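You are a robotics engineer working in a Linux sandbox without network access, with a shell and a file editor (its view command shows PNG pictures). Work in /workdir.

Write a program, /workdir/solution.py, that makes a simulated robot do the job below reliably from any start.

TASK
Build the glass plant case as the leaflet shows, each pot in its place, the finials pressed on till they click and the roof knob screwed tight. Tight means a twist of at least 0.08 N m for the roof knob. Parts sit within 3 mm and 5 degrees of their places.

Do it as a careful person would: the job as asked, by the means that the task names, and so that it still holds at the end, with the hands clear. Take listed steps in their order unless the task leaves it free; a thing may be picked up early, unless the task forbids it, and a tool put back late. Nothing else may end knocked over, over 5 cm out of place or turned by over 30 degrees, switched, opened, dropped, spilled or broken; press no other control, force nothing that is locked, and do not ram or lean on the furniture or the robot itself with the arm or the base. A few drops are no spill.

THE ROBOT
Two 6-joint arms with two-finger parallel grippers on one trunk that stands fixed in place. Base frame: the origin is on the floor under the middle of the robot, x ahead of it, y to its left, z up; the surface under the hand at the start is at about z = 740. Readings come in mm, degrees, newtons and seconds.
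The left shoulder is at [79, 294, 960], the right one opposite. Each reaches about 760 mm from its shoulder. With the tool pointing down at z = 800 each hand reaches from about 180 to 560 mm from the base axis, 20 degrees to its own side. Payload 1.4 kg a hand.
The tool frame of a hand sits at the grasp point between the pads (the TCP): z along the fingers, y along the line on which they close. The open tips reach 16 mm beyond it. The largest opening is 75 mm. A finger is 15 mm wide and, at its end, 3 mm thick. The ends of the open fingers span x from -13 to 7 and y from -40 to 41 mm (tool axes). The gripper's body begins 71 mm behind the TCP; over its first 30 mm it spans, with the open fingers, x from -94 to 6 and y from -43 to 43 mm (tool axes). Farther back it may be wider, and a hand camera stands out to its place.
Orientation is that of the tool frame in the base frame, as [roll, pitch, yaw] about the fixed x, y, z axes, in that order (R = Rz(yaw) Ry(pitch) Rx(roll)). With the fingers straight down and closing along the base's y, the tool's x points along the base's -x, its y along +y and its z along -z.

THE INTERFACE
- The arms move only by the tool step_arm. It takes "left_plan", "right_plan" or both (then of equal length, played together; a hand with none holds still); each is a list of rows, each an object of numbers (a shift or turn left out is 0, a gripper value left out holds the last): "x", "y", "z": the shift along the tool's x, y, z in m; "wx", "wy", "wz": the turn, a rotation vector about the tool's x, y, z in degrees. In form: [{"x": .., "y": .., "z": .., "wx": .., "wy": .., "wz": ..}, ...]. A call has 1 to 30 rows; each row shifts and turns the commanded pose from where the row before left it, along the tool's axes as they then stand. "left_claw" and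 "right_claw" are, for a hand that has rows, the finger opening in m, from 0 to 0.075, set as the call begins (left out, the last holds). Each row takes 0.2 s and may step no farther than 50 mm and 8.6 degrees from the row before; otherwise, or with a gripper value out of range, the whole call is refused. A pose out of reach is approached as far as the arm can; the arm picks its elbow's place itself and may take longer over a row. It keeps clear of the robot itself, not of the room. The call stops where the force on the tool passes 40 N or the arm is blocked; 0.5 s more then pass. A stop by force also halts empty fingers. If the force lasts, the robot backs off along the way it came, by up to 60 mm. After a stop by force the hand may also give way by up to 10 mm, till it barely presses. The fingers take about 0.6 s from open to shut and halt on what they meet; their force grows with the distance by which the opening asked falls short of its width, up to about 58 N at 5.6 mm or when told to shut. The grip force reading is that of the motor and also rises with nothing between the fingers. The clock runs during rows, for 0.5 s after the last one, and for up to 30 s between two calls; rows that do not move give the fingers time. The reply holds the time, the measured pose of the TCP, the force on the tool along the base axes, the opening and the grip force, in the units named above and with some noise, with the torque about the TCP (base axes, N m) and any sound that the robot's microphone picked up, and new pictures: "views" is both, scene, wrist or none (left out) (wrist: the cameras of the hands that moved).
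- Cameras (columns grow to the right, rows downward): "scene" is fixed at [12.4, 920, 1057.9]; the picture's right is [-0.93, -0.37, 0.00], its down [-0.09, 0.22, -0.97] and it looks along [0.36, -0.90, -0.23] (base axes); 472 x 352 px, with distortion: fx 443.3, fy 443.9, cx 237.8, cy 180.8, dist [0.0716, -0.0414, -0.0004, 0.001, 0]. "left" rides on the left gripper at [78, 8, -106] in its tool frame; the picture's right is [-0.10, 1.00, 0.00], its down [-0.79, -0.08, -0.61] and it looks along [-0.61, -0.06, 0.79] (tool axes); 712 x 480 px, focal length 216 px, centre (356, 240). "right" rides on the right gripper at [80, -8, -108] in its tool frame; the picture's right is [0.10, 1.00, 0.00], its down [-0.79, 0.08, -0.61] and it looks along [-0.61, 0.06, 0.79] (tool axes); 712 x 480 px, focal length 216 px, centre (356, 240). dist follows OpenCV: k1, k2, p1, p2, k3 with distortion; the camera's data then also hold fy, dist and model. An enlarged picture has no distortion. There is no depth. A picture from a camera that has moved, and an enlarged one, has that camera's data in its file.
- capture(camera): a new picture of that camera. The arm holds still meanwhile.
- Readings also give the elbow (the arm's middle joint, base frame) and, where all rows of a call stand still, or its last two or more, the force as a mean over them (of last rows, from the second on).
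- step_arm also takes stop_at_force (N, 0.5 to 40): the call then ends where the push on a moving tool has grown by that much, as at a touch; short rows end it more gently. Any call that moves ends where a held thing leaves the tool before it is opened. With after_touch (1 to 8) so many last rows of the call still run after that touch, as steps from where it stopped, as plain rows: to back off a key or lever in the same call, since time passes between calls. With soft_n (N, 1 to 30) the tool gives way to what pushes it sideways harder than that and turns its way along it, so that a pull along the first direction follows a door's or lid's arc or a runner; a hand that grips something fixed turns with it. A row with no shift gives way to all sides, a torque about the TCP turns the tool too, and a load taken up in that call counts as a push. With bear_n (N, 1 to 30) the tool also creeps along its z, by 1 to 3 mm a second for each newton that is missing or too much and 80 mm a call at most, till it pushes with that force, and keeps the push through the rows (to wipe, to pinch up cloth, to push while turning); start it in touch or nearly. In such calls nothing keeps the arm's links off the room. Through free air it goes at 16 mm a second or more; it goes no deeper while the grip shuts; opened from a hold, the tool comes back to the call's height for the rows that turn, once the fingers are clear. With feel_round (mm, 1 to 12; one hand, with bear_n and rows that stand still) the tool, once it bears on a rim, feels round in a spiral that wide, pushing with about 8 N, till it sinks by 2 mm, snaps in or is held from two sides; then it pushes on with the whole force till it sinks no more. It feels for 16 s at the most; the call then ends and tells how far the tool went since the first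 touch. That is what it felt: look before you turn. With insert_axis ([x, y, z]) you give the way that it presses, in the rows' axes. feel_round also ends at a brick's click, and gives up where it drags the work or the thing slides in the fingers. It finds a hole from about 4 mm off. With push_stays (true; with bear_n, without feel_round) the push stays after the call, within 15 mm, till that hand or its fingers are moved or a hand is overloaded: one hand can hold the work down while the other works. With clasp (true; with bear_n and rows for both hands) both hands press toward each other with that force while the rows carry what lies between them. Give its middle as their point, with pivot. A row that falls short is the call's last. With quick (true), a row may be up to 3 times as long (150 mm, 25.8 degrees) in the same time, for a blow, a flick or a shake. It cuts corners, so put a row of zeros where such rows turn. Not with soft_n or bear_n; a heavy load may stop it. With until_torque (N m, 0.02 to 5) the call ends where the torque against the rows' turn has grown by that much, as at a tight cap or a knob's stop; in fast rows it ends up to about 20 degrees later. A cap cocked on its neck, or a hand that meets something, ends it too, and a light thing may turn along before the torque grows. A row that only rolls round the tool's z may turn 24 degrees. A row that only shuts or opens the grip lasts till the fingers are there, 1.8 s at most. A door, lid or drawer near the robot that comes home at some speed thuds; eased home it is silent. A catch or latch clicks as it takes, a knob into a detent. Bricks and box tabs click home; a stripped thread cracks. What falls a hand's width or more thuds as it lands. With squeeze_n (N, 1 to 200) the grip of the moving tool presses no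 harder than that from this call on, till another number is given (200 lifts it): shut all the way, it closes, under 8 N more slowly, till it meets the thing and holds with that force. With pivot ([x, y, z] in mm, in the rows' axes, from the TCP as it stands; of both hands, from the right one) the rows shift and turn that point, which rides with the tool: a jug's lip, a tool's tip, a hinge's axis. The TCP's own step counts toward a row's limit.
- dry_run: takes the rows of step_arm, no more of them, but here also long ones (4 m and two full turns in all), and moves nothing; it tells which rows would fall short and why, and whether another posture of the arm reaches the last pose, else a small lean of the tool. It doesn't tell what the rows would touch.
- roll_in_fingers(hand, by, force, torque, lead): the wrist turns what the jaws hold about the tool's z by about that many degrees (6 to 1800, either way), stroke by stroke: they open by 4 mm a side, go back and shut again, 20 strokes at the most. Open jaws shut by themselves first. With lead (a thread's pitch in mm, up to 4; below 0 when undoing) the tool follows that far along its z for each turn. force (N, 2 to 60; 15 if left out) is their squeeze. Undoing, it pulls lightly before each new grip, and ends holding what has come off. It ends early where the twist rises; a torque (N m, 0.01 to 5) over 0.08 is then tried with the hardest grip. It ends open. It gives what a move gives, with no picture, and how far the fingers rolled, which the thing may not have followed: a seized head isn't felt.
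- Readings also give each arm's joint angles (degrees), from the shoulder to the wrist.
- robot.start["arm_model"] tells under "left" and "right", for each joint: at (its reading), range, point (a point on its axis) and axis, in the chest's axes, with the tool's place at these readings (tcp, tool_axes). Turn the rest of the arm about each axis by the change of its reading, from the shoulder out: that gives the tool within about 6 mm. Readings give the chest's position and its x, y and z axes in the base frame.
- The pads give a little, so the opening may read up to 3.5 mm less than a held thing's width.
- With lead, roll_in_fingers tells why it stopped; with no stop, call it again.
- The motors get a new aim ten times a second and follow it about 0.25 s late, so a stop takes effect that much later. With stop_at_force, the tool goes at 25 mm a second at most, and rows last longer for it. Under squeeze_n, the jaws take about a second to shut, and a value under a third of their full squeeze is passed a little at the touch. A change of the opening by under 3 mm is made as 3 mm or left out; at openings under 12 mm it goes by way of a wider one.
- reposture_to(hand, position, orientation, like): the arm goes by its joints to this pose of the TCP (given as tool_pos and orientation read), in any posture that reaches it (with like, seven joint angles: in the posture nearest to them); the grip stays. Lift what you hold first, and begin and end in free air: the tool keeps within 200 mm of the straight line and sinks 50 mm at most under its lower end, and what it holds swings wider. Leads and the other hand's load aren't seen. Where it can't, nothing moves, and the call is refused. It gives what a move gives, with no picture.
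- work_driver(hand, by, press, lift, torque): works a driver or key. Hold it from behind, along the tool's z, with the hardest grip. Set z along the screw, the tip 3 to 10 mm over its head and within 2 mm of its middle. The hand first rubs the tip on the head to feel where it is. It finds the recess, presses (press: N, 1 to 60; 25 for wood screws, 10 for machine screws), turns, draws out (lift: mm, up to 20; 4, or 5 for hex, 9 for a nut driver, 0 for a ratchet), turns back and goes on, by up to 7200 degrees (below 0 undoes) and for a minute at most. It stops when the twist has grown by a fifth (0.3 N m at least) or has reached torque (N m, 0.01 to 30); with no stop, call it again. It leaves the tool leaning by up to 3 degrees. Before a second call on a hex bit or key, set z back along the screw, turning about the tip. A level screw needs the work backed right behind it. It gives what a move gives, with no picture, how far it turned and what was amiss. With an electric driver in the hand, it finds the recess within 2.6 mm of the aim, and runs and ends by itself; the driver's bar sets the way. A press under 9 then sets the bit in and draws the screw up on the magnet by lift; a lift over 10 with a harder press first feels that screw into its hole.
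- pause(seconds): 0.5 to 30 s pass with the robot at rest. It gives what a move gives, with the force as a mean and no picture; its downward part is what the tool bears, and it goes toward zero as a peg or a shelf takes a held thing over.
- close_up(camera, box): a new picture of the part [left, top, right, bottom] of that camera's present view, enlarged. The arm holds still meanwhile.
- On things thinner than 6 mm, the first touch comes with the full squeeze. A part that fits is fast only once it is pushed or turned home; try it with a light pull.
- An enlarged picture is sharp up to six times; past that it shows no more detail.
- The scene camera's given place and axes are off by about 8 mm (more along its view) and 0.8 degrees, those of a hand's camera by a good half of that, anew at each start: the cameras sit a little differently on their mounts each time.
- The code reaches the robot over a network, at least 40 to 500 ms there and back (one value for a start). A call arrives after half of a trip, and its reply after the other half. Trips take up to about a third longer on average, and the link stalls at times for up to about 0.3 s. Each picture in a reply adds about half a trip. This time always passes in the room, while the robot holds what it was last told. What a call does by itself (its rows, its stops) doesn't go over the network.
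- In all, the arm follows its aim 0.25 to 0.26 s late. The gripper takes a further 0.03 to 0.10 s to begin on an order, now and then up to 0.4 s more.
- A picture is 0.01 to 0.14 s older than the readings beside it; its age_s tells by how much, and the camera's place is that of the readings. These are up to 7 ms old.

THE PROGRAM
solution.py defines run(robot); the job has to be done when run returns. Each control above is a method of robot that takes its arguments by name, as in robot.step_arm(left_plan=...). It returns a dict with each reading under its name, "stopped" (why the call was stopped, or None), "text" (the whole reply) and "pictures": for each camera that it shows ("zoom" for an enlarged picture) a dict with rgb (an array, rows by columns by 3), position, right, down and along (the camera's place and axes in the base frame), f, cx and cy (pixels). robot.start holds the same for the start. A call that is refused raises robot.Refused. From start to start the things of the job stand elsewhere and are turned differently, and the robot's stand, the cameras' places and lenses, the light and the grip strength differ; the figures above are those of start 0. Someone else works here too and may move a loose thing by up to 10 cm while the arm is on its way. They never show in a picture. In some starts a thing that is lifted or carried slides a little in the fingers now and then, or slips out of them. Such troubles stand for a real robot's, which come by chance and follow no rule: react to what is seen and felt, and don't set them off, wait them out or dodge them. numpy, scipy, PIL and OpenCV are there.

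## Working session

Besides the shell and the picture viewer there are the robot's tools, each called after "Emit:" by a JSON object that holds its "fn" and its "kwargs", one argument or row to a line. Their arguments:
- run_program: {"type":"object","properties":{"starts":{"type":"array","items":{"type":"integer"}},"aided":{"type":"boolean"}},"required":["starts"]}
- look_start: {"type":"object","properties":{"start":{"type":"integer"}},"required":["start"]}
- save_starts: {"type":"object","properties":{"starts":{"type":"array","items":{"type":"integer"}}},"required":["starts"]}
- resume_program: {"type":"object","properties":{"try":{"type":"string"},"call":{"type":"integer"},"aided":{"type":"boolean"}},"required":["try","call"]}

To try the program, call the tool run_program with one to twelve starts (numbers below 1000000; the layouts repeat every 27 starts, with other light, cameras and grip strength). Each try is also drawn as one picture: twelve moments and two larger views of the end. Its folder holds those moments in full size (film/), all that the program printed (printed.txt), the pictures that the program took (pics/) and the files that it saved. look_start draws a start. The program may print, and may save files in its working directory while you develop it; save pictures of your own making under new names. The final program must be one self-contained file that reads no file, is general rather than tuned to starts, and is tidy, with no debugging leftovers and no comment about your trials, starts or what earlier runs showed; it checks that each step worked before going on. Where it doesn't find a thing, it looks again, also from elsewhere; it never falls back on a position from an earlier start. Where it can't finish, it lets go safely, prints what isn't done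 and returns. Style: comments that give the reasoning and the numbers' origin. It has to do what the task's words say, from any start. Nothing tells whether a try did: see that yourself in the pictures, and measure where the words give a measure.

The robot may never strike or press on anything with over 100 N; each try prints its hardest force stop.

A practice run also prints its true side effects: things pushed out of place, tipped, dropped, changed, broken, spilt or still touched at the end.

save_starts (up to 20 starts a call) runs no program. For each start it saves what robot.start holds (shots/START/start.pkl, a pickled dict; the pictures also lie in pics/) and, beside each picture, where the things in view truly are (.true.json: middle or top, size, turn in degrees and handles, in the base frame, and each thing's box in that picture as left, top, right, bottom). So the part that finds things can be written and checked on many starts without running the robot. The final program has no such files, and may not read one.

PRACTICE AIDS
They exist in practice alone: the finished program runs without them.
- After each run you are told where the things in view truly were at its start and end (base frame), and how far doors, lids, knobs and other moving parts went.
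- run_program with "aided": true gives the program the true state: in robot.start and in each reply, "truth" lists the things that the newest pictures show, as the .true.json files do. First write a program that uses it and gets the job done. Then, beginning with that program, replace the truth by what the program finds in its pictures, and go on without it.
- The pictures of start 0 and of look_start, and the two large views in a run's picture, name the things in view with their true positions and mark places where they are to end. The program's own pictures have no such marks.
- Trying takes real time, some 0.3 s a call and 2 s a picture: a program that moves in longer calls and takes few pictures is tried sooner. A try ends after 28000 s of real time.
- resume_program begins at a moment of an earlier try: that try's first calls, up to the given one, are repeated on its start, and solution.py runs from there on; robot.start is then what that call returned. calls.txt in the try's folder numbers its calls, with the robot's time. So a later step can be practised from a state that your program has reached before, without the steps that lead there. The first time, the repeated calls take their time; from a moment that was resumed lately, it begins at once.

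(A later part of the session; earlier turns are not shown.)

```bash
cd /workdir && cat dev/src/35_kinds.py dev/src/40_vision.py dev/src/42_search.py
```

```text
def pinches(point, below, tilts, headings=(0,)):
    """Tool poses that pinch a point, with the lowest corner of the fingertips `below` mm under it."""
    heading, tilt = combinations(headings, tilts)
    t = np.radians(tilt)
    return pointing(point, heading, tilt, back=15.5 - (below - 6.2 * np.abs(np.sin(t))) / np.cos(t))


class Kind:
    """How things of one shape are found and held.

    fold:    how many times the shape repeats round its z
    width:   what is between the fingers
    back:    from how far off the fingers come, to start clear of it
    grips:   tool poses in its frame with which it can be set in its place
    rough:   further grips, only good for bringing it to a better spot
    stances: how it may lie on the table, the usual way first
    """

    def __init__(self, shape, fold, width=0, back=0, grips=(), rough=(), stances=(np.eye(4),), brass=False):
        self.shape, self.fold, self.width, self.back = shape, fold, width, back
        self.spins = turn(Z_AXIS, np.arange(fold) * 360 / fold)
        self.exact = sum(map(len, grips))
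        self.grips = np.concatenate([np.zeros((0, 4, 4)), *grips, *rough])
        self.openings = width + np.where(np.arange(len(self.grips)) < self.exact, 14, 24)
        self.stances, self.brass = stances, brass

    @property
    def sparse(self):
        """The same with fewer ways to hold it, for quick estimates."""
        other = copy.copy(self)
        other.spins, other.grips = thinned(self.spins, 12), self.grips[:self.exact]
        return other


def lying(shape, radius):
    """The stance of a thing on its side, with its top towards +x."""
    return shift(-shape.middle[2], 0, radius) @ turn(Y_AXIS, 90)


def finial_kind():
    """A finial lies on its side and ends upright, so the hand's two tilts add up to a right angle."""
    shape = turned_shape([(7.2, 0), (7.2, 13), (3.4, 16.8), (6.2, 20.2), (6, 21.8), (0.6, 29)])
    stance = lying(shape, 7.2)
    collar = place_of(stance, (0, 0, 8))
    grips = [pinches(collar, 6, (0, -15, -30, -40)), pinches(collar, 6, (45, 50), (180,))]
    rough = [pinches(collar, 6, (0, 20, 35, 46), np.add.outer((0, 180), (0, 25, -25, 50, -50)).ravel())]
    grips, rough = ([inverse(stance) @ grip for grip in some] for some in (grips, rough))
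    return Kind(shape, 24, 14.4, 24, grips, rough, (stance, np.eye(4)), brass=True)


TILTS = (-30, -15, 0, 15, 30, 44)  # beyond these, the camera or the wrist would touch the table
PLINTH = Kind(plinth_shape(), 2, 26.9, 24,
              [pinches((x, 59.5, 17), 7, TILTS[1:5], (0, 180)) for x in range(-56, 57, 14)]
              + [pinches((84.5, y, 17), 7, TILTS[1:5], (90, 270)) for y in range(-32, 33, 16)])
GRID = Kind(grid_shape(), 2, 5.6, 30, [pinches((0, 0, 27), 10, TILTS, (90,))])
POT = Kind(pot_shape(), 24, 38, 52, [pinches((0, 0, 33.5), 7, (-15, 0, 15, 30))],
           [pinches((0, 0, 33.5), 8, (40, 48))])
# With its camera over a post the hand could not see the post's foot, so it leans little that way.
POST = Kind(post_shape(), 4, 16, 62, [pointing((0, 0, 112), 0, (-12, 0, 12, 24, 36, 46, 56))])
# A pane is held deep, since the arm can't point down far out when it is high up.
LONG_PANE, SHORT_PANE = (Kind(pane_shape(half), 2, 3, 62, [pointing((0, 0, 74), 0, np.arange(-12, 49, 12))])
                         for half in (75.5, 50.5))
FRAME = Kind(frame_shape(), 2, 24.1, 22,
             [pinches((0, 55, 5), 3.5, TILTS, (0, 180)), pinches((80, 0, 5), 3.5, TILTS, (90, 270))])
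ROOF = Kind(roof_shape(), 2, 20, 34, [pinches((0, 0, 55), 6, TILTS, (0, 90))],
            [pinches((0, 0, 55), 6, (52,), (0, 90))])
FINIAL = finial_kind()
# The wrist turns the knob about the tool's own axis, so only the upright grip will do for that.
KNOB = Kind(turned_shape([(7, 0), (7, 9.7), (13, 13.2), (13, 22.5), (11.5, 24.6), (1, 29.4)]), 24, 26, 30,
            [pinches((0, 0, 18), 8, (0,))], [pinches((0, 0, 18), 8, (15, 30, 40, 47))], brass=True)
STAND, RACK = Kind(holder_shape(90, 30, 22), 2), Kind(holder_shape(87, 71, 22), 1)
EASEL = Kind(easel_shape(), 1)

# Shares of red, green and blue in the pictures.
BRASS = (0.51, 0.37, 0.12)
POT_COLOURS = {"orange": (0.58, 0.28, 0.14), "blue": (0.19, 0.32, 0.49),
               "yellow": (0.50, 0.39, 0.11), "white": (0.35, 0.34, 0.31)}


# ---------------------------------------------------------------------------------------------
# Seeing: a part is found by laying its edges on the edges of a picture
# ---------------------------------------------------------------------------------------------

DIRECTIONS = 8  # edge directions told apart in the coarse search


class View:
    """One picture, with the camera's pose and the solids that may stand in its way."""

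    def __init__(self, picture, pose, blockers=()):
        self.rgb = picture["rgb"]
        self.f = picture["f"]
        self.centre = np.array([picture["cx"], picture["cy"]]) - 0.5  # pixel 0 spans 0 to 1
        self.size = np.array(self.rgb.shape[1::-1])
        self.pose, self.eye = pose, pose[:3, 3]
        self.blockers = np.reshape(blockers, (-1, PLANES, 4))
        # The root evens out the contrast between dark and light parts.
        smooth = cv2.GaussianBlur(16 * np.sqrt(self.rgb.astype(np.float32) + 8), (0, 0), 0.9)
        self.dx = cv2.Sobel(smooth, -1, 1, 0, scale=0.125)
        self.dy = cv2.Sobel(smooth, -1, 0, 1, scale=0.125)
        # Most pixels show no edge, so the median gradient is the camera's grain.
        grain = np.median(np.sqrt((self.dx[::4, ::4] ** 2 + self.dy[::4, ::4] ** 2).sum(-1)))
        self.faint = max(2.2 * grain, 1.5)
        self.distances = self.distance_maps()

    def distance_maps(self):
        """For each direction, the pixels to the nearest edge that runs about that way."""
        dx, dy = (np.int16(8 * d) for d in (self.dx, self.dy))
        is_edge = cv2.Canny(dx, dy, 8 * self.faint, 14 * self.faint, L2gradient=True) > 0
        rows, columns = np.nonzero(is_edge)
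        gx, gy = self.dx[rows, columns], self.dy[rows, columns]
        angle = 0.5 * np.arctan2(2 * (gx * gy).sum(1), (gx * gx - gy * gy).sum(1)) + np.pi / 2
        maps = []
        for k in range(DIRECTIONS):
            off = (angle / np.pi * DIRECTIONS - k + DIRECTIONS / 2) % DIRECTIONS
            near = np.abs(off - DIRECTIONS / 2) < 0.95
            image = np.ones(is_edge.shape, np.uint8)
            image[rows[near], columns[near]] = 0
            maps.append(cv2.distanceTransform(image, cv2.DIST_L2, 3))
        return np.minimum(maps, 1e3).astype(np.float16)

    def behind(self, solids):
        """The same view, with more that may stand in its way."""
        other = copy.copy(self)
        other.blockers = np.concatenate([self.blockers, solids])
        return other

    def pixels(self, points):
        """Pixels of points in the camera's frame."""
        return points[..., :2] / np.maximum(points[..., 2:], 1e-3) * self.f + self.centre

    def inside(self, pixels, border=3):
        return ((pixels > border) & (pixels < self.size - 1 - border)).all(-1)

    def shows(self, points):
        """Which points are in the picture and not hidden. The blockers are grown a little, since
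        they are only known to a millimetre or so."""
        local = apply(inverse(self.pose), points)
        shown = self.inside(self.pixels(local)) & (local[:, 2] > 20)
        shown[shown] = ~hidden(self.blockers, self.eye, points[shown], 0.8)
        return shown

    def colours(self, points):
        """The shares of red, green and blue at those of the points that the picture shows."""
        shown = self.shows(points)
        columns, rows = self.pixels(apply(inverse(self.pose), points[shown])).round().astype(int).T
        rgb = self.rgb[rows, columns] + 6.0  # so that black counts as grey
        return shown, rgb / rgb.sum(1, keepdims=True)

    def trace(self, T, edges):
        """Camera coordinates, pixels and picture directions of the edges of a part at T."""
        seen_from = inverse(self.pose) @ T
        points = apply(seen_from, edges[:, :3])
        along = edges[:, 3:] @ np.swapaxes(seen_from[..., :3, :3], -1, -2)
        across = along[..., :2] * points[..., 2:] - points[..., :2] * along[..., 2:]
        return points, self.pixels(points), across

    def edge_distance(self, pixels, directions):
        angle = np.arctan2(directions[..., 1], directions[..., 0])
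        k = np.round(angle / np.pi * DIRECTIONS).astype(int) % DIRECTIONS
        at = np.clip(pixels + 0.5, 0, self.size - 1).astype(int)
        return self.distances[k, at[..., 1], at[..., 0]].astype(np.float32)

    def edge_offsets(self, pixels, normals, reach):
        """For each sample, the sub-pixel way along its normal to the likeliest edge, and whether
        there is one."""
        steps = np.arange(-reach - 1, reach + 1.1, 0.5)
        at = (pixels[:, None] + steps[:, None] * normals[:, None]).astype(np.float32)
        dx, dy = (cv2.remap(d, at, None, cv2.INTER_CUBIC) for d in (self.dx, self.dy))
        nx, ny = normals[:, 0, None, None], normals[:, 1, None, None]
        across, along = norm(dx * nx + dy * ny, axis=2), norm(dx * ny - dy * nx, axis=2)
        before, here, after = across[:, :-2], across[:, 1:-1], across[:, 2:]
        peak = (here >= before) & (here > after) & (here > self.faint) & (here > 1.7 * along[:, 1:-1])
        liking = peak * here / (here + 3 * self.faint) * np.exp(-1.5 * (steps[1:-1] / reach) ** 2)
        row, best = np.arange(len(pixels)), liking.argmax(1)
        a, b, c = before[row, best], here[row, best], after[row, best]
        return steps[best + 1] + 0.25 * (a - c) / np.minimum(a - 2 * b + c, -1e-6), peak[row, best]


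def visible_edges(shape, T, view):
    """The edge samples of a shape at T which this view should show."""
    edges = shape.edges_from(place_of(inverse(T), view.eye))
    points, _, across = view.trace(T, edges)
    edges = edges[norm(across, axis=1) > 0.2 * points[:, 2]]  # not those seen end on
    return edges[view.shows(apply(T, edges[:, :3]))]


def doubt_about(T, frame, spreads):
    """Columns of small motions of the pose T, in its own axes, for independent shifts along and
    turns about the axes of another frame."""
    relative = inverse(T) @ frame
    R, p = relative[:3, :3], relative[:3, 3]
    columns = np.zeros((6, 6))
    columns[:3, :3] = columns[3:, 3:] = R
    columns[:3, 3:] = np.radians(np.cross(p, R.T).T)
    return columns * spreads


def support(view, poses, edges, slack):
    """For each pose, the share of the samples that have an edge within about `slack` mm."""
    points, pixels, across = view.trace(poses, edges)
    allowed = np.maximum(slack * view.f / np.maximum(points[..., 2], 20), 1.8)
    near = np.maximum(1 - (view.edge_distance(pixels, across) / allowed) ** 2, 0)
    return np.where(view.inside(pixels) & (points[..., 2] > 20), near, 0.2).mean(-1)


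def thinned(rows, count):
    return rows[np.linspace(0, len(rows) - 1, min(count, len(rows))).astype(int)]


def edge_slopes(view, T, edges):
    """Pixels and normals of edge samples, and how a small motion of T moves them along the normal."""
    points, pixels, across = view.trace(T, edges)
    normals = unit(np.c_[-across[:, 1], across[:, 0]])
    pull = np.c_[normals, -(normals * points[:, :2]).sum(1) / points[:, 2]] * view.f / points[:, 2:]
    pull = pull @ view.pose[:3, :3].T @ T[:3, :3]
    return pixels, normals, np.c_[pull, np.radians(np.cross(edges[:, :3], pull))]


def settle_roughly(shape, guess, root, views):
    """Random search with a shrinking tolerance, so that no nearby wrong edge holds the fit.
    A pose is guess @ from_vector(root @ u), with u of unit spread. Gives the best few u."""
    sets = [(view, thinned(visible_edges(shape, guess, view), 110)) for view in views]
    sets = [(view, edges) for view, edges in sets if len(edges) > 5]
    if not sets:
        return np.zeros((1, 6))
    moves = np.vstack([edge_slopes(view, guess, edges)[2] @ root * view.trace(guess, edges)[0][:, 2:]
                       / view.f for view, edges in sets])  # mm per unit of u
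    stiffness = moves.T @ moves / len(moves)
    slack = max(0.6 * np.sqrt(np.trace(stiffness)), 0.6)
    rng = np.random.default_rng(0)
    u = np.vstack([np.zeros(6), 1.2 * rng.standard_normal((900, 6))])
    while True:
        poses = guess @ from_vector(u @ root.T)
        score = sum(len(edges) * support(view, poses, edges, slack) for view, edges in sets)
        u = u[np.argsort(0.004 * (u ** 2).sum(1) - score / len(moves))]
        if slack <= 0.6:
            return u[:1]
        slack = max(0.55 * slack, 0.6)
        step = np.linalg.cholesky(np.linalg.inv(8 * stiffness / slack ** 2 + 3 * np.eye(6)))
        u = np.vstack([u[:25], np.repeat(u[:25], 16, 0) + rng.standard_normal((400, 6)) @ step.T])


class Fit:
    """A fitted pose. `share` of the visible edge samples (`count` of them) lie on picture edges;
    `information` is what the pictures alone tell about the pose, `spread` what doubt is left."""

    def __init__(self, pose, share=0.0, count=0, information=None, spread=None, surprise=0.0):
        self.pose, self.share, self.count = pose, share, count
        self.information, self.spread, self.surprise = information, spread, surprise

    def good(self, share=0.5, count=25):
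        return self.share >= share and self.count >= count and self.surprise < 5


def fit_pose(shape, guess, doubt, views, rough=True):
    """The pose near `guess` at which the shape's edges lie best on the views' edges. The columns
    of `doubt` say how the guess may be wrong."""
    root = np.linalg.cholesky(doubt @ doubt.T + 1e-6 * np.eye(6))
    u = settle_roughly(shape, guess, root, views)[0] if rough else np.zeros(6)
    for reach in (5, 3.5, 2.5, 2):
        T = guess @ from_vector(root @ u)
        matches, total = [], 0
        for view in views:
            edges = visible_edges(shape, T, view)
            if len(edges):
                pixels, normals, _ = edge_slopes(view, T, edges)
                offsets, found = view.edge_offsets(pixels, normals, reach)
                matches.append((view, edges[found], (pixels + offsets[:, None] * normals)[found]))
                total += len(edges)
        if sum(len(edges) for _, edges, _ in matches) < 6:
            return Fit(guess)
        for _ in range(3):
            T = guess @ from_vector(root @ u)
            misses, slopes = [], []
            for view, edges, targets in matches:
                pixels, normals, slope = edge_slopes(view, T, edges)
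                misses.append(((pixels - targets) * normals).sum(1))
                slopes.append(slope)
            miss, slope = np.concatenate(misses), np.vstack(slopes)
            # Neighbouring samples err together, so each counts as good to only 1.2 pixels.
            weight = 1 / (1 + (miss / (0.3 * reach)) ** 2) / 1.2 ** 2
            information = slope.T @ (slope * weight[:, None])
            stiffness = root.T @ information @ root + np.eye(6)
            u = u - np.linalg.solve(stiffness, root.T @ slope.T @ (weight * miss) + u)
    count = int((np.abs(miss) < 1.1).sum())
    spread = np.sqrt(np.diag(root @ np.linalg.inv(stiffness) @ root.T))
    return Fit(guess @ from_vector(root @ u), count / total, count, information, spread, norm(u))


def plan_edges(shape, stance):
    """Sparse edges for the coarse search: what shows from above, at a few heights only."""
    edges = moved_edges(stance, shape.edges_from(place_of(inverse(stance), (0, 0, 600))))
    edges[:, 2] = 6 * np.round(edges[:, 2] / 6)
    return thinned(edges[np.isin(edges[:, 2], thinned(np.sort(edges[:, 2]), 9))], 70)


def outline_colours(shape, T, view):
    """The colours just inside and just outside the outline of a turned shape."""
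    eye = place_of(inverse(T), view.eye)
    edges = shape.turned.outline(eye)
    inwards = unit(np.cross(edges[:, 3:], edges[:, :3] - eye))
    inwards *= np.sign((inwards * (shape.middle - edges[:, :3])).sum(1, keepdims=True))
    return [view.colours(apply(T, edges[:, :3] + depth * inwards))[1] for depth in (2.0, -3.0)]


class Search:
    """Maps of a part of the table, made from some views, in which things are looked for."""

    CELL = 4.0

    def __init__(self, views, slack=5.0, middle=(470, 40), half=(370, 680)):
        self.views, self.slack = views, slack
        steps = [np.arange(m - h, m + h, self.CELL) for m, h in zip(middle, half)]
        self.cells = np.stack(np.meshgrid(*steps, [TABLE], indexing="ij"), -1)[:, :, 0]
        self.size = self.cells.shape[:2]
        self.levels, self.edge_maps = {}, {}

    def level(self, z):
        """For each view, the cells that it shows at this height, and where it shows them."""
        if z not in self.levels:
            self.levels[z] = []
            for view in self.views:
                cells = self.cells.reshape(-1, 3) + (0, 0, z)
                shown = np.flatnonzero(view.shows(cells))
                points = apply(inverse(view.pose), cells[shown]).astype(np.float32)
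                allowed = np.maximum(self.slack * view.f / norm(points, axis=1), 1.8)
                self.levels[z].append((view, shown, points, view.pixels(points), allowed))
        return self.levels[z]

    def edge_map(self, z, heading, slope):
        """For each cell, how near to it the views show an edge of this height and direction."""
        total = np.full(np.prod(self.size), 0.02, np.float32)  # an unseen cell counts a little
        weight = np.full(len(total), 0.1, np.float32)
        for view, shown, points, pixels, allowed in self.level(z):
            along = (turn(Z_AXIS, heading) @ turn(Y_AXIS, -slope))[:3, 0] @ view.pose[:3, :3]
            across = along[:2] * points[:, 2:] - points[:, :2] * along[2]
            total[shown] += np.maximum(1 - (view.edge_distance(pixels, across) / allowed) ** 2, 0)
            weight[shown] += 1
        return (total / weight).reshape(self.size)

    def places(self, edges, yaws, count, liking=1.0):
        """The best few distinct poses on the table for a set of edges."""
        peaks, step = [], 180 / DIRECTIONS
        for yaw in yaws:
            score = np.zeros(self.size, np.float32)
            for x, y, z, *along in moved_edges(turn(Z_AXIS, yaw), edges):
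                dx, dy, dz = np.multiply(along, -1 if along[2] < 0 else 1)
                slope = 30 * round(np.degrees(np.arcsin(min(dz, 1))) / 30)
                heading = step * round(np.degrees(np.arctan2(dy, dx)) / step)
                heading = 0 if slope == 90 else heading % (360 if slope else 180)
                (i0, i1), (j0, j1) = ((max(k, 0), n + min(k, 0)) for k, n in
                                      zip((round(x / self.CELL), round(y / self.CELL)), self.size))
                key = (round(z), heading, slope)
                if key not in self.edge_maps:
                    self.edge_maps[key] = self.edge_map(*key)
                if i0 < i1 and j0 < j1:
                    rows, columns = (slice(n - b, n - a) for n, a, b in zip(self.size, (i0, j0), (i1, j1)))
                    score[rows, columns] += self.edge_maps[key][i0:i1, j0:j1]
            score *= liking
            score[score < cv2.dilate(score, np.ones((7, 7)))] = 0
            for index in np.argpartition(-score, count, axis=None)[:count]:
                peaks.append((score.flat[index], *self.cells.reshape(-1, 3)[index, :2], yaw))
        chosen = []
        for score, x, y, yaw in sorted(peaks, reverse=True):
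            turns = [abs(wrapped(yaw - c)) for a, b, c in chosen if np.hypot(x - a, y - b) < 16]
            if score > 0 and len(chosen) < count and len(turns) < 3 and min(turns, default=90) > 20:
                chosen.append((x, y, yaw))
        return [flat_pose(x, y, TABLE, yaw) for x, y, yaw in chosen]

    def colour_maps(self, z):
        """For each view, the colour of each cell at this height; NaN where it isn't shown."""
        maps = np.full((len(self.views), np.prod(self.size), 3), np.nan, np.float32)
        for colours, view in zip(maps, self.views):
            shown, found = view.colours(self.cells.reshape(-1, 3) + (0, 0, z))
            colours[shown] = found
        return maps.reshape(-1, *self.size, 3)

    def brass(self, z):
        """How much yellower than its surroundings each cell is at this height."""
        maps = self.colour_maps(z)
        yellow = np.minimum(maps[..., 0], 1.25 * maps[..., 1]) - maps[..., 2]
        mean = np.nansum(yellow, 0) / np.maximum(np.isfinite(yellow).sum(0), 1)
        mean = mean.astype(np.float32)
        # Opening with a square wider than a finial or the knob leaves only their surroundings.
        around = cv2.morphologyEx(mean, cv2.MORPH_OPEN, np.ones((11, 11)))
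        return cv2.GaussianBlur(mean - around, (0, 0), 1.0)

    def mat(self):
        """The corners of the work mat, anticlockwise. Its colour is the commonest on the table."""
        maps = self.colour_maps(0)
        middle = (np.abs(self.cells[..., :2] - (480, 50)) < (170, 350)).all(-1)
        plain = np.zeros(self.size, np.uint8)
        for colours in maps:
            if np.isfinite(colours[middle]).sum() > 6000:
                plain |= norm(colours - np.nanmedian(colours[middle], 0), axis=-1) < 0.03
        _, labels, stats, _ = cv2.connectedComponentsWithStats(cv2.erode(plain, np.ones((3, 3))))
        largest = 1 + stats[1:, cv2.CC_STAT_AREA].argmax()
        return cv2.convexHull(self.cells[labels == largest][:, :2].astype(np.float32))[:, 0].astype(float)
```

```bash
cd /workdir && cat dev/src/45_calib.py dev/src/50_arm.py dev/src/60_bench.py
```

```text
class Calibration:
    """Fits both arms' errors, and the plinth's place, to what the hands' cameras have seen."""

    def __init__(self, models):
        self.models = models
        self.sightings = {hand: [] for hand in models}
        self.fingers = {hand: [] for hand in models}
        self.plinth = shift(z=TABLE)

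    @staticmethod
    def whitener(fit, floor):
        """Turns a miss of the fitted pose into units of its doubt."""
        doubt = np.linalg.inv(fit.information + 1e-4 * np.eye(6)) + floor @ floor.T
        return np.linalg.inv(np.linalg.cholesky(doubt))

    def add_fingers(self, hand, view, fit):
        self.fingers[hand].append((inverse(view.pose) @ fit.pose, self.whitener(fit, 0.1 * np.eye(6))))

    def add_sighting(self, hand, q, view, fit):
        if not any(self.sightings.values()):
            self.plinth = flat_pose(*fit.pose[:2, 3], TABLE, yaw_of(fit.pose))
        # The model leaves about half a millimetre and 0.15 degrees unexplained at the tool.
        floor = doubt_about(fit.pose, self.models[hand].true_pose(q), [0.5, 0.5, 0.5, 0.15, 0.15, 0.15])
        self.sightings[hand].append((q, inverse(view.pose) @ fit.pose, self.whitener(fit, floor)))

    def misses(self, hand, errors):
        model = self.models[hand]
        model.errors = errors
        out = [errors / model.SPREAD]
        for seen, whitener in self.fingers[hand]:
            out.append(whitener @ to_vector(model.mount() @ seen))
        if self.sightings[hand]:
            q, seen, whiteners = map(np.array, zip(*self.sightings[hand]))
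            found = model.true_pose(q) @ model.mount() @ seen
            miss = (whiteners @ to_vector(inverse(found) @ self.plinth)[..., None])[..., 0]
            # A sighting that disagrees with the rest (a false fit, a plinth that moved) fades out.
            out.append((miss / (1 + (miss ** 2).sum(1, keepdims=True) / 25) ** 0.35).ravel())
        return np.concatenate(out)

    def solve(self):
        def misses(x):
            self.plinth = flat_pose(x[0], x[1], TABLE, x[2])
            return np.concatenate([self.misses(*pair) for pair in zip(self.models, x[3:].reshape(2, -1))])

        start = np.concatenate([self.plinth[:2, 3], [yaw_of(self.plinth)]]
                               + [model.errors for model in self.models.values()])
        misses(least_squares(misses, start, x_scale="jac", ftol=1e-3, max_nfev=12).x)


# ---------------------------------------------------------------------------------------------
# Moving and looking with one arm
# ---------------------------------------------------------------------------------------------

def camera_pose(picture):
    T = shift(*picture["position"])
    axes = np.array([picture["right"], picture["down"], picture["along"]]).T
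    T[:3, :3] = Rotation.from_matrix(axes).as_matrix()
    return T


class Arm:
    """Poses given to and by this class are true poses; joint angles are readings."""

    def __init__(self, robot, hand):
        self.robot, self.hand = robot, hand
        self.side = 1 if hand == "left" else -1
        self.kin = Kinematics(robot.start["arm_model"][hand], np.array(robot.start["chest position"]))
        self.note(robot.start)
        mount = inverse(self.kin.forward(self.q)) @ camera_pose(robot.start["pictures"][hand])
        self.model = ArmModel(self.kin, mount)
        self.aim = self.kin.forward(self.q)  # the commanded pose, in the readings' terms
        self.load = 0.0
        self.parked = False

    def note(self, reply):
        read = shift(*reply[self.hand + "_tool_pos"])
        read[:3, :3] = Rotation.from_euler("xyz", reply[self.hand + "_orientation"], degrees=True).as_matrix()
        self.q = self.kin.joints_for(read)
        self.width = reply[self.hand + "_width"]
        self.force = np.array(reply[self.hand + "_ft_force"])
        self.reply = reply

    @property
    def pose(self):
        return self.model.true_pose(self.q, self.load)

    def joints_for(self, T):
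        return self.model.joints_for(T, self.load)

    def play(self, rows, opening=None, **options):
        """Sends rows of (shift in mm, turn in degrees). Says whether the robot stopped them."""
        keys = ("x", "y", "z", "wx", "wy", "wz")
        plan = [dict(zip(keys, map(float, np.multiply(row, [1e-3] * 3 + [1] * 3)))) for row in rows]
        if opening is not None:
            options[self.hand + "_claw"] = float(np.clip(opening, 0, 75)) / 1000
        for first in range(0, len(plan), 30):
            self.note(self.robot.step_arm(**{self.hand + "_plan": plan[first:first + 30]}, **options))
            if self.reply["stopped"]:
                self.aim = self.kin.forward(self.q)
                return True
        self.aim = functools.reduce(np.matmul, from_vector(rows), self.aim)
        return False

    def follow(self, postures, stride=40.0, wait=0, **options):
        """Passes through these postures, at up to `stride` mm a row, easing in and out, after
        `wait` rows at rest."""
        corners = np.vstack([self.kin.joints_for(self.aim), postures])
        fine = np.vstack([np.linspace(a, b, 12, endpoint=False) for a, b in zip(corners, corners[1:])]
                         + [corners[-1:]])
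        poses = self.kin.forward(fine)
        distance, angle = gap(poses[:-1], poses[1:])
        way = np.r_[0, np.cumsum(np.maximum(distance, 5.5 * angle))] / stride
        count = int(np.ceil(way[-1] + 1.0)) if way[-1] > 0.3 else 1
        speeds = np.minimum(np.minimum(np.arange(count), np.arange(count)[::-1]) / 2 + 0.5, 1)
        marks = np.r_[0, np.cumsum(speeds)] / speeds.sum() * way[-1]
        poses = self.kin.forward(np.transpose([np.interp(marks, way, joint) for joint in fine.T]))
        rows = np.pad(to_vector(inverse(poses[:-1]) @ poses[1:]), ((wait, 1), (0, 0)))
        return self.play(rows, **options)

    @property
    def aimed(self):
        """Where the tool would be if nothing held it back."""
        return self.model.true_pose(self.kin.joints_for(self.aim), self.load)

    def slide(self, *goals, stride=25.0, **options):
        """Moves the command straight to each goal in turn."""
        poses = [between(A, B, np.linspace(0, 1, 2 + int(gap(A, B)[0] / 12))[1:])
                 for A, B in zip((self.aimed, *goals), goals)]
        return self.follow(self.joints_for(np.concatenate(poses)), stride, **options)

    def nudge(self, goal, point, share, down=0.0):
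        """Changes the command by a share of what the tool lacks to the goal, turning about a point
        of the tool frame, and takes it `down` besides."""
        here = shift(*place_of(self.pose, point))
        miss = to_vector(inverse(here) @ goal @ inverse(self.pose) @ here)
        self.slide(raised(here @ from_vector(share * miss) @ inverse(here) @ self.aimed, -down))

    def settle(self, goal, points=((0, 0, 0),), within=0.6):
        """Brings some points of the tool frame to where they are at the goal. The joints stick and
        then slip by about a millimetre, so each correction takes only part of the miss."""
        for _ in range(5):
            if norm((apply(goal, points) - apply(self.pose, points)) * [1, 1, 0.5], axis=1).max() < within:
                break
            self.nudge(goal, np.mean(points, 0), 0.7)

    def set_fingers(self, opening, **options):
        self.play([np.zeros(6)], opening, **options)

    def picture(self, box):
        picture = self.robot.close_up(camera=self.hand, box=[float(side) for side in box])["pictures"]["zoom"]
        self.q = self.kin.joints_for(camera_pose(picture) @ inverse(self.model.given_mount))
        return picture

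    def view(self, point=None, radius=0.0, box=None):
        """A new picture: whole, or enlarged to a box of pixels or to `radius` mm round a point."""
        whole = self.robot.start["pictures"][self.hand]
        size = np.array(whole["rgb"].shape[1::-1], float)
        if point is not None:
            seen = place_of(inverse(self.pose @ self.model.mount()), point)
            depth = max(seen[2], 30)
            half = size / 2 * np.clip(2 * radius * whole["f"] / depth / size[1], 1 / 6, 1)
            middle = np.clip(seen[:2] / depth * whole["f"] + size / 2, half, size - half)
            box = (*(middle - half), *(middle + half))
        picture = self.picture(box or (0, 0, *size))
        return View(picture, self.pose @ self.model.mount(), hand_solids(self.width) @ inverse(self.pose))


# ---------------------------------------------------------------------------------------------
# What stands on the table, and how the arms get about without touching it
# ---------------------------------------------------------------------------------------------

class Trouble(Exception):
    """A step did not work out."""


NOWHERE = shift(z=-2000)  # where a thing is kept while its place is not known


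class Thing:
    """A part or a holder. Its pose is kept relative to `base`: a holder, the plinth or an arm."""

    def __init__(self, name, kind, local=NOWHERE, base=None):
        self.name, self.kind, self.shape = name, kind, kind.shape
        self.local, self.base = local, base

    @property
    def pose(self):
        return self.base.pose @ self.local if self.base else self.local

    @property
    def middle(self):
        return place_of(self.pose, self.shape.middle)

    @property
    def lost(self):
        return self.pose[2, 3] < 0

    def put(self, pose, base=None):
        self.base = base
        self.local = inverse(base.pose) @ pose if base else pose

    def lay(self, seen):
        """Notes that it lies on the table, in the stance nearest to how it was seen."""
        stance = min(self.kind.stances, key=lambda stance: abs(lean_of(stance) - lean_of(seen)))
        yaw = bearing(seen[:, 2]) if lean_of(stance) > 45 else yaw_of(seen)
        foot = place_of(seen, self.shape.middle) - place_of(turn(Z_AXIS, yaw) @ stance, self.shape.middle)
        self.put(flat_pose(foot[0], foot[1], TABLE, yaw) @ stance)


class Bench:
    # The table (set low, since fingertips must come close to it) and the arms' platform.
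    FIXED = [box(0, 2000, -2000, 2000, 0, TABLE - 3), box(-300, 176, -420, 420, 780, 850),
             block(55, 55, 850, 1010, 68, 300), block(55, 55, 850, 1010, 68, -300)]
    PACE = np.array([7, 7, 6, 4, 4, 2.5])  # about how many mm the hand moves per degree of a joint

    def __init__(self, robot):
        self.arms = [Arm(robot, "left"), Arm(robot, "right")]
        self.things = []
        self.barred = []  # further room that is kept out of

    def add(self, *details):
        self.things.append(Thing(*details))
        return self.things[-1]

    def carried(self, arm):
        return next((thing for thing in self.things if thing.base is arm), None)

    def family(self, thing):
        return [thing] + [other for other in self.things if other.base is thing]

    def solids(self, without=()):
        things = [thing for thing in self.things if thing not in without and not thing.lost]
        return np.concatenate([np.array(self.FIXED + self.barred)]
                              + [thing.shape.solids @ inverse(thing.pose) for thing in things])

    def blockers(self, without=()):
        """The solids that may hide one thing behind another."""
        things = [thing for thing in self.things if thing not in without and not thing.lost]
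        return np.concatenate([self.FIXED[1:]] + [thing.shape.opaque @ inverse(thing.pose) for thing in things])

    def clearance(self, arm, q, width, solids, load=None):
        """For each posture, the least room between these solids and the hand, the forearm and a
        load (points in the tool frame), or between the hand and its own upper arm."""
        q = np.reshape(q, (-1, 6))
        if len(q) > 60:
            return np.concatenate([self.clearance(arm, some, width, solids, load)
                                   for some in np.array_split(q, 2)])
        spheres = hand_spheres(round(width), tuple(arm.model.given_mount[:3, 3]))
        if load is not None:
            spheres = np.vstack([spheres, np.c_[load, np.zeros(len(load))]])
        centres = apply(arm.model.true_pose(q), spheres[:, :3])
        links = arm.kin.links(q)
        shoulder, elbow, fourth = (place_of(links[j], arm.kin.points[j])[:, None] for j in (1, 2, 3))
        forearm = fourth + np.linspace(0, 0.7, 4)[:, None] * (elbow - fourth)
        along = np.clip(((centres - shoulder) * unit(elbow - shoulder)).sum(-1, keepdims=True), 0, 264)
        own = norm(centres - shoulder - along * unit(elbow - shoulder), axis=-1) - 36
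        room = np.minimum(depth_outside(solids, centres), own) - spheres[:, 3]
        return np.minimum(room.min(1), depth_outside(solids, forearm).min(1) - 42)

    def route(self, arm, goal, width):
        """Postures that lead to the goal with room to spare, or None."""
        held = self.carried(arm)
        solids = self.solids([held])
        load = apply(held.local, held.shape.hull) if held else None
        ends = self.clearance(arm, [arm.q, goal], width, solids, load)
        if ends[1] < -2 or arm.kin.slack(goal) < -1:
            return None

        def lifted(q, degrees):
            # Leaning the shoulder back raises the wrist at any reach; the hand keeps its pitch.
            return np.clip(q + degrees * np.array([0, -1, 0, 1, 0, 0]), *(arm.kin.limits + [3, -3]).T)

        def steps(way):
            return norm(np.diff(way, axis=0) * self.PACE, axis=1)

        ways = [[lifted(arm.q, a), lifted(goal, b)] for a, b in itertools.product(range(0, 45, 6), repeat=2)]
        rng = np.random.default_rng(0)
        for first, last in ways * 3:
            # Turning the hand while it is drawn in or stretched out gets it round things that it
            # can't pass over.
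            aside = rng.uniform(-1, 1, 6) * [10, 0, 25, 25, 15, 15]
            middle = first + rng.uniform(0, 1, 6) * (last - first) + aside
            ways.append([first, lifted(middle, rng.uniform(0, 20)), last])
        best, best_spare = None, -np.inf
        for way in sorted((np.array([arm.q, *way, goal]) for way in ways), key=lambda way: steps(way).sum()):
            marks = np.r_[0, np.cumsum(steps(way))]
            at = np.linspace(0, marks[-1], 2 + int(marks[-1] / 20))
            q = np.transpose([np.interp(at, marks, joint) for joint in way.T])
            # A moving arm cuts corners by a centimetre, so the room must grow away from the ends.
            wanted = np.minimum(np.minimum(ends[0] + 0.06 * at, ends[1] + 0.06 * at[::-1]), 14) - 1
            spare = (self.clearance(arm, q, width, solids, load) - wanted).min()
            if spare >= 0:
                return way[1:]
            if spare > best_spare:
                best, best_spare = way[1:], spare
        return best if best_spare > -6 else None

    def go(self, arm, *choices, opening=None):
        ways = (self.route(arm, arm.joints_for(tool), opening or arm.width) for tool in choices[:6])
        way = next((way for way in ways if way is not None), None)
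        if way is None:
            raise Trouble("no free way for the %s arm" % arm.hand)
        arm.parked = False
        if arm.follow(way, 36 if self.carried(arm) else 46, opening=opening):
            raise Trouble("the %s arm was stopped: %s" % (arm.hand, arm.reply["stopped"]))

    def park(self, arm):
        """Out to its own side, where the other arm never comes."""
        if not arm.parked:
            self.go(arm, pointing((225, 510 * arm.side, 1010), 50 * arm.side))
            arm.parked = True

    def travel(self, arm, *choices, opening=None):
        """Goes to the first of these tool poses that there is a way to."""
        for other in self.arms:
            if other is not arm:
                self.park(other)
        self.go(arm, *choices, opening=opening)

    def viewpoints(self, arm, point, distance, without=()):
        """Tool poses that the arm can take with a point about this far off in the clear part of
        its camera's view, the camera's places, and a cost for each."""
        turned, tilt, side, back = combinations(range(-90, 91, 30), range(-15, 61, 15), (-25, 0, 25),
                                                np.array([1, 1.35, 1.8, 2.4]) * (distance - 120))
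        # The point is put 20 degrees off the fingers' line, where they hide least.
        tools = (pointing(point, bearing(point[:2] - arm.kin.base), tilt, side) @ turn(Z_AXIS, -turned)
                 @ shift(0.36 * (back + 108) - 80, 0, -back))
        q = arm.joints_for(tools)
        keep = np.flatnonzero(arm.kin.slack(q) > 4)
        keep = keep[self.clearance(arm, q[keep], arm.width, self.solids([self.carried(arm)])) > 16]
        eyes = place_of(tools[keep], arm.model.given_mount[:3, 3])
        slant = np.degrees(np.arccos(unit(eyes - point)[:, 2]))
        blockers = self.blockers(without)
        blocked = sum(hidden(blockers, point + (9 * a, 9 * b, 0), eyes, 2) for a, b in CORNERS)
        return tools[keep], eyes, norm(eyes - point, axis=1) / distance + (slant / 60) ** 2 + 0.5 * blocked
```

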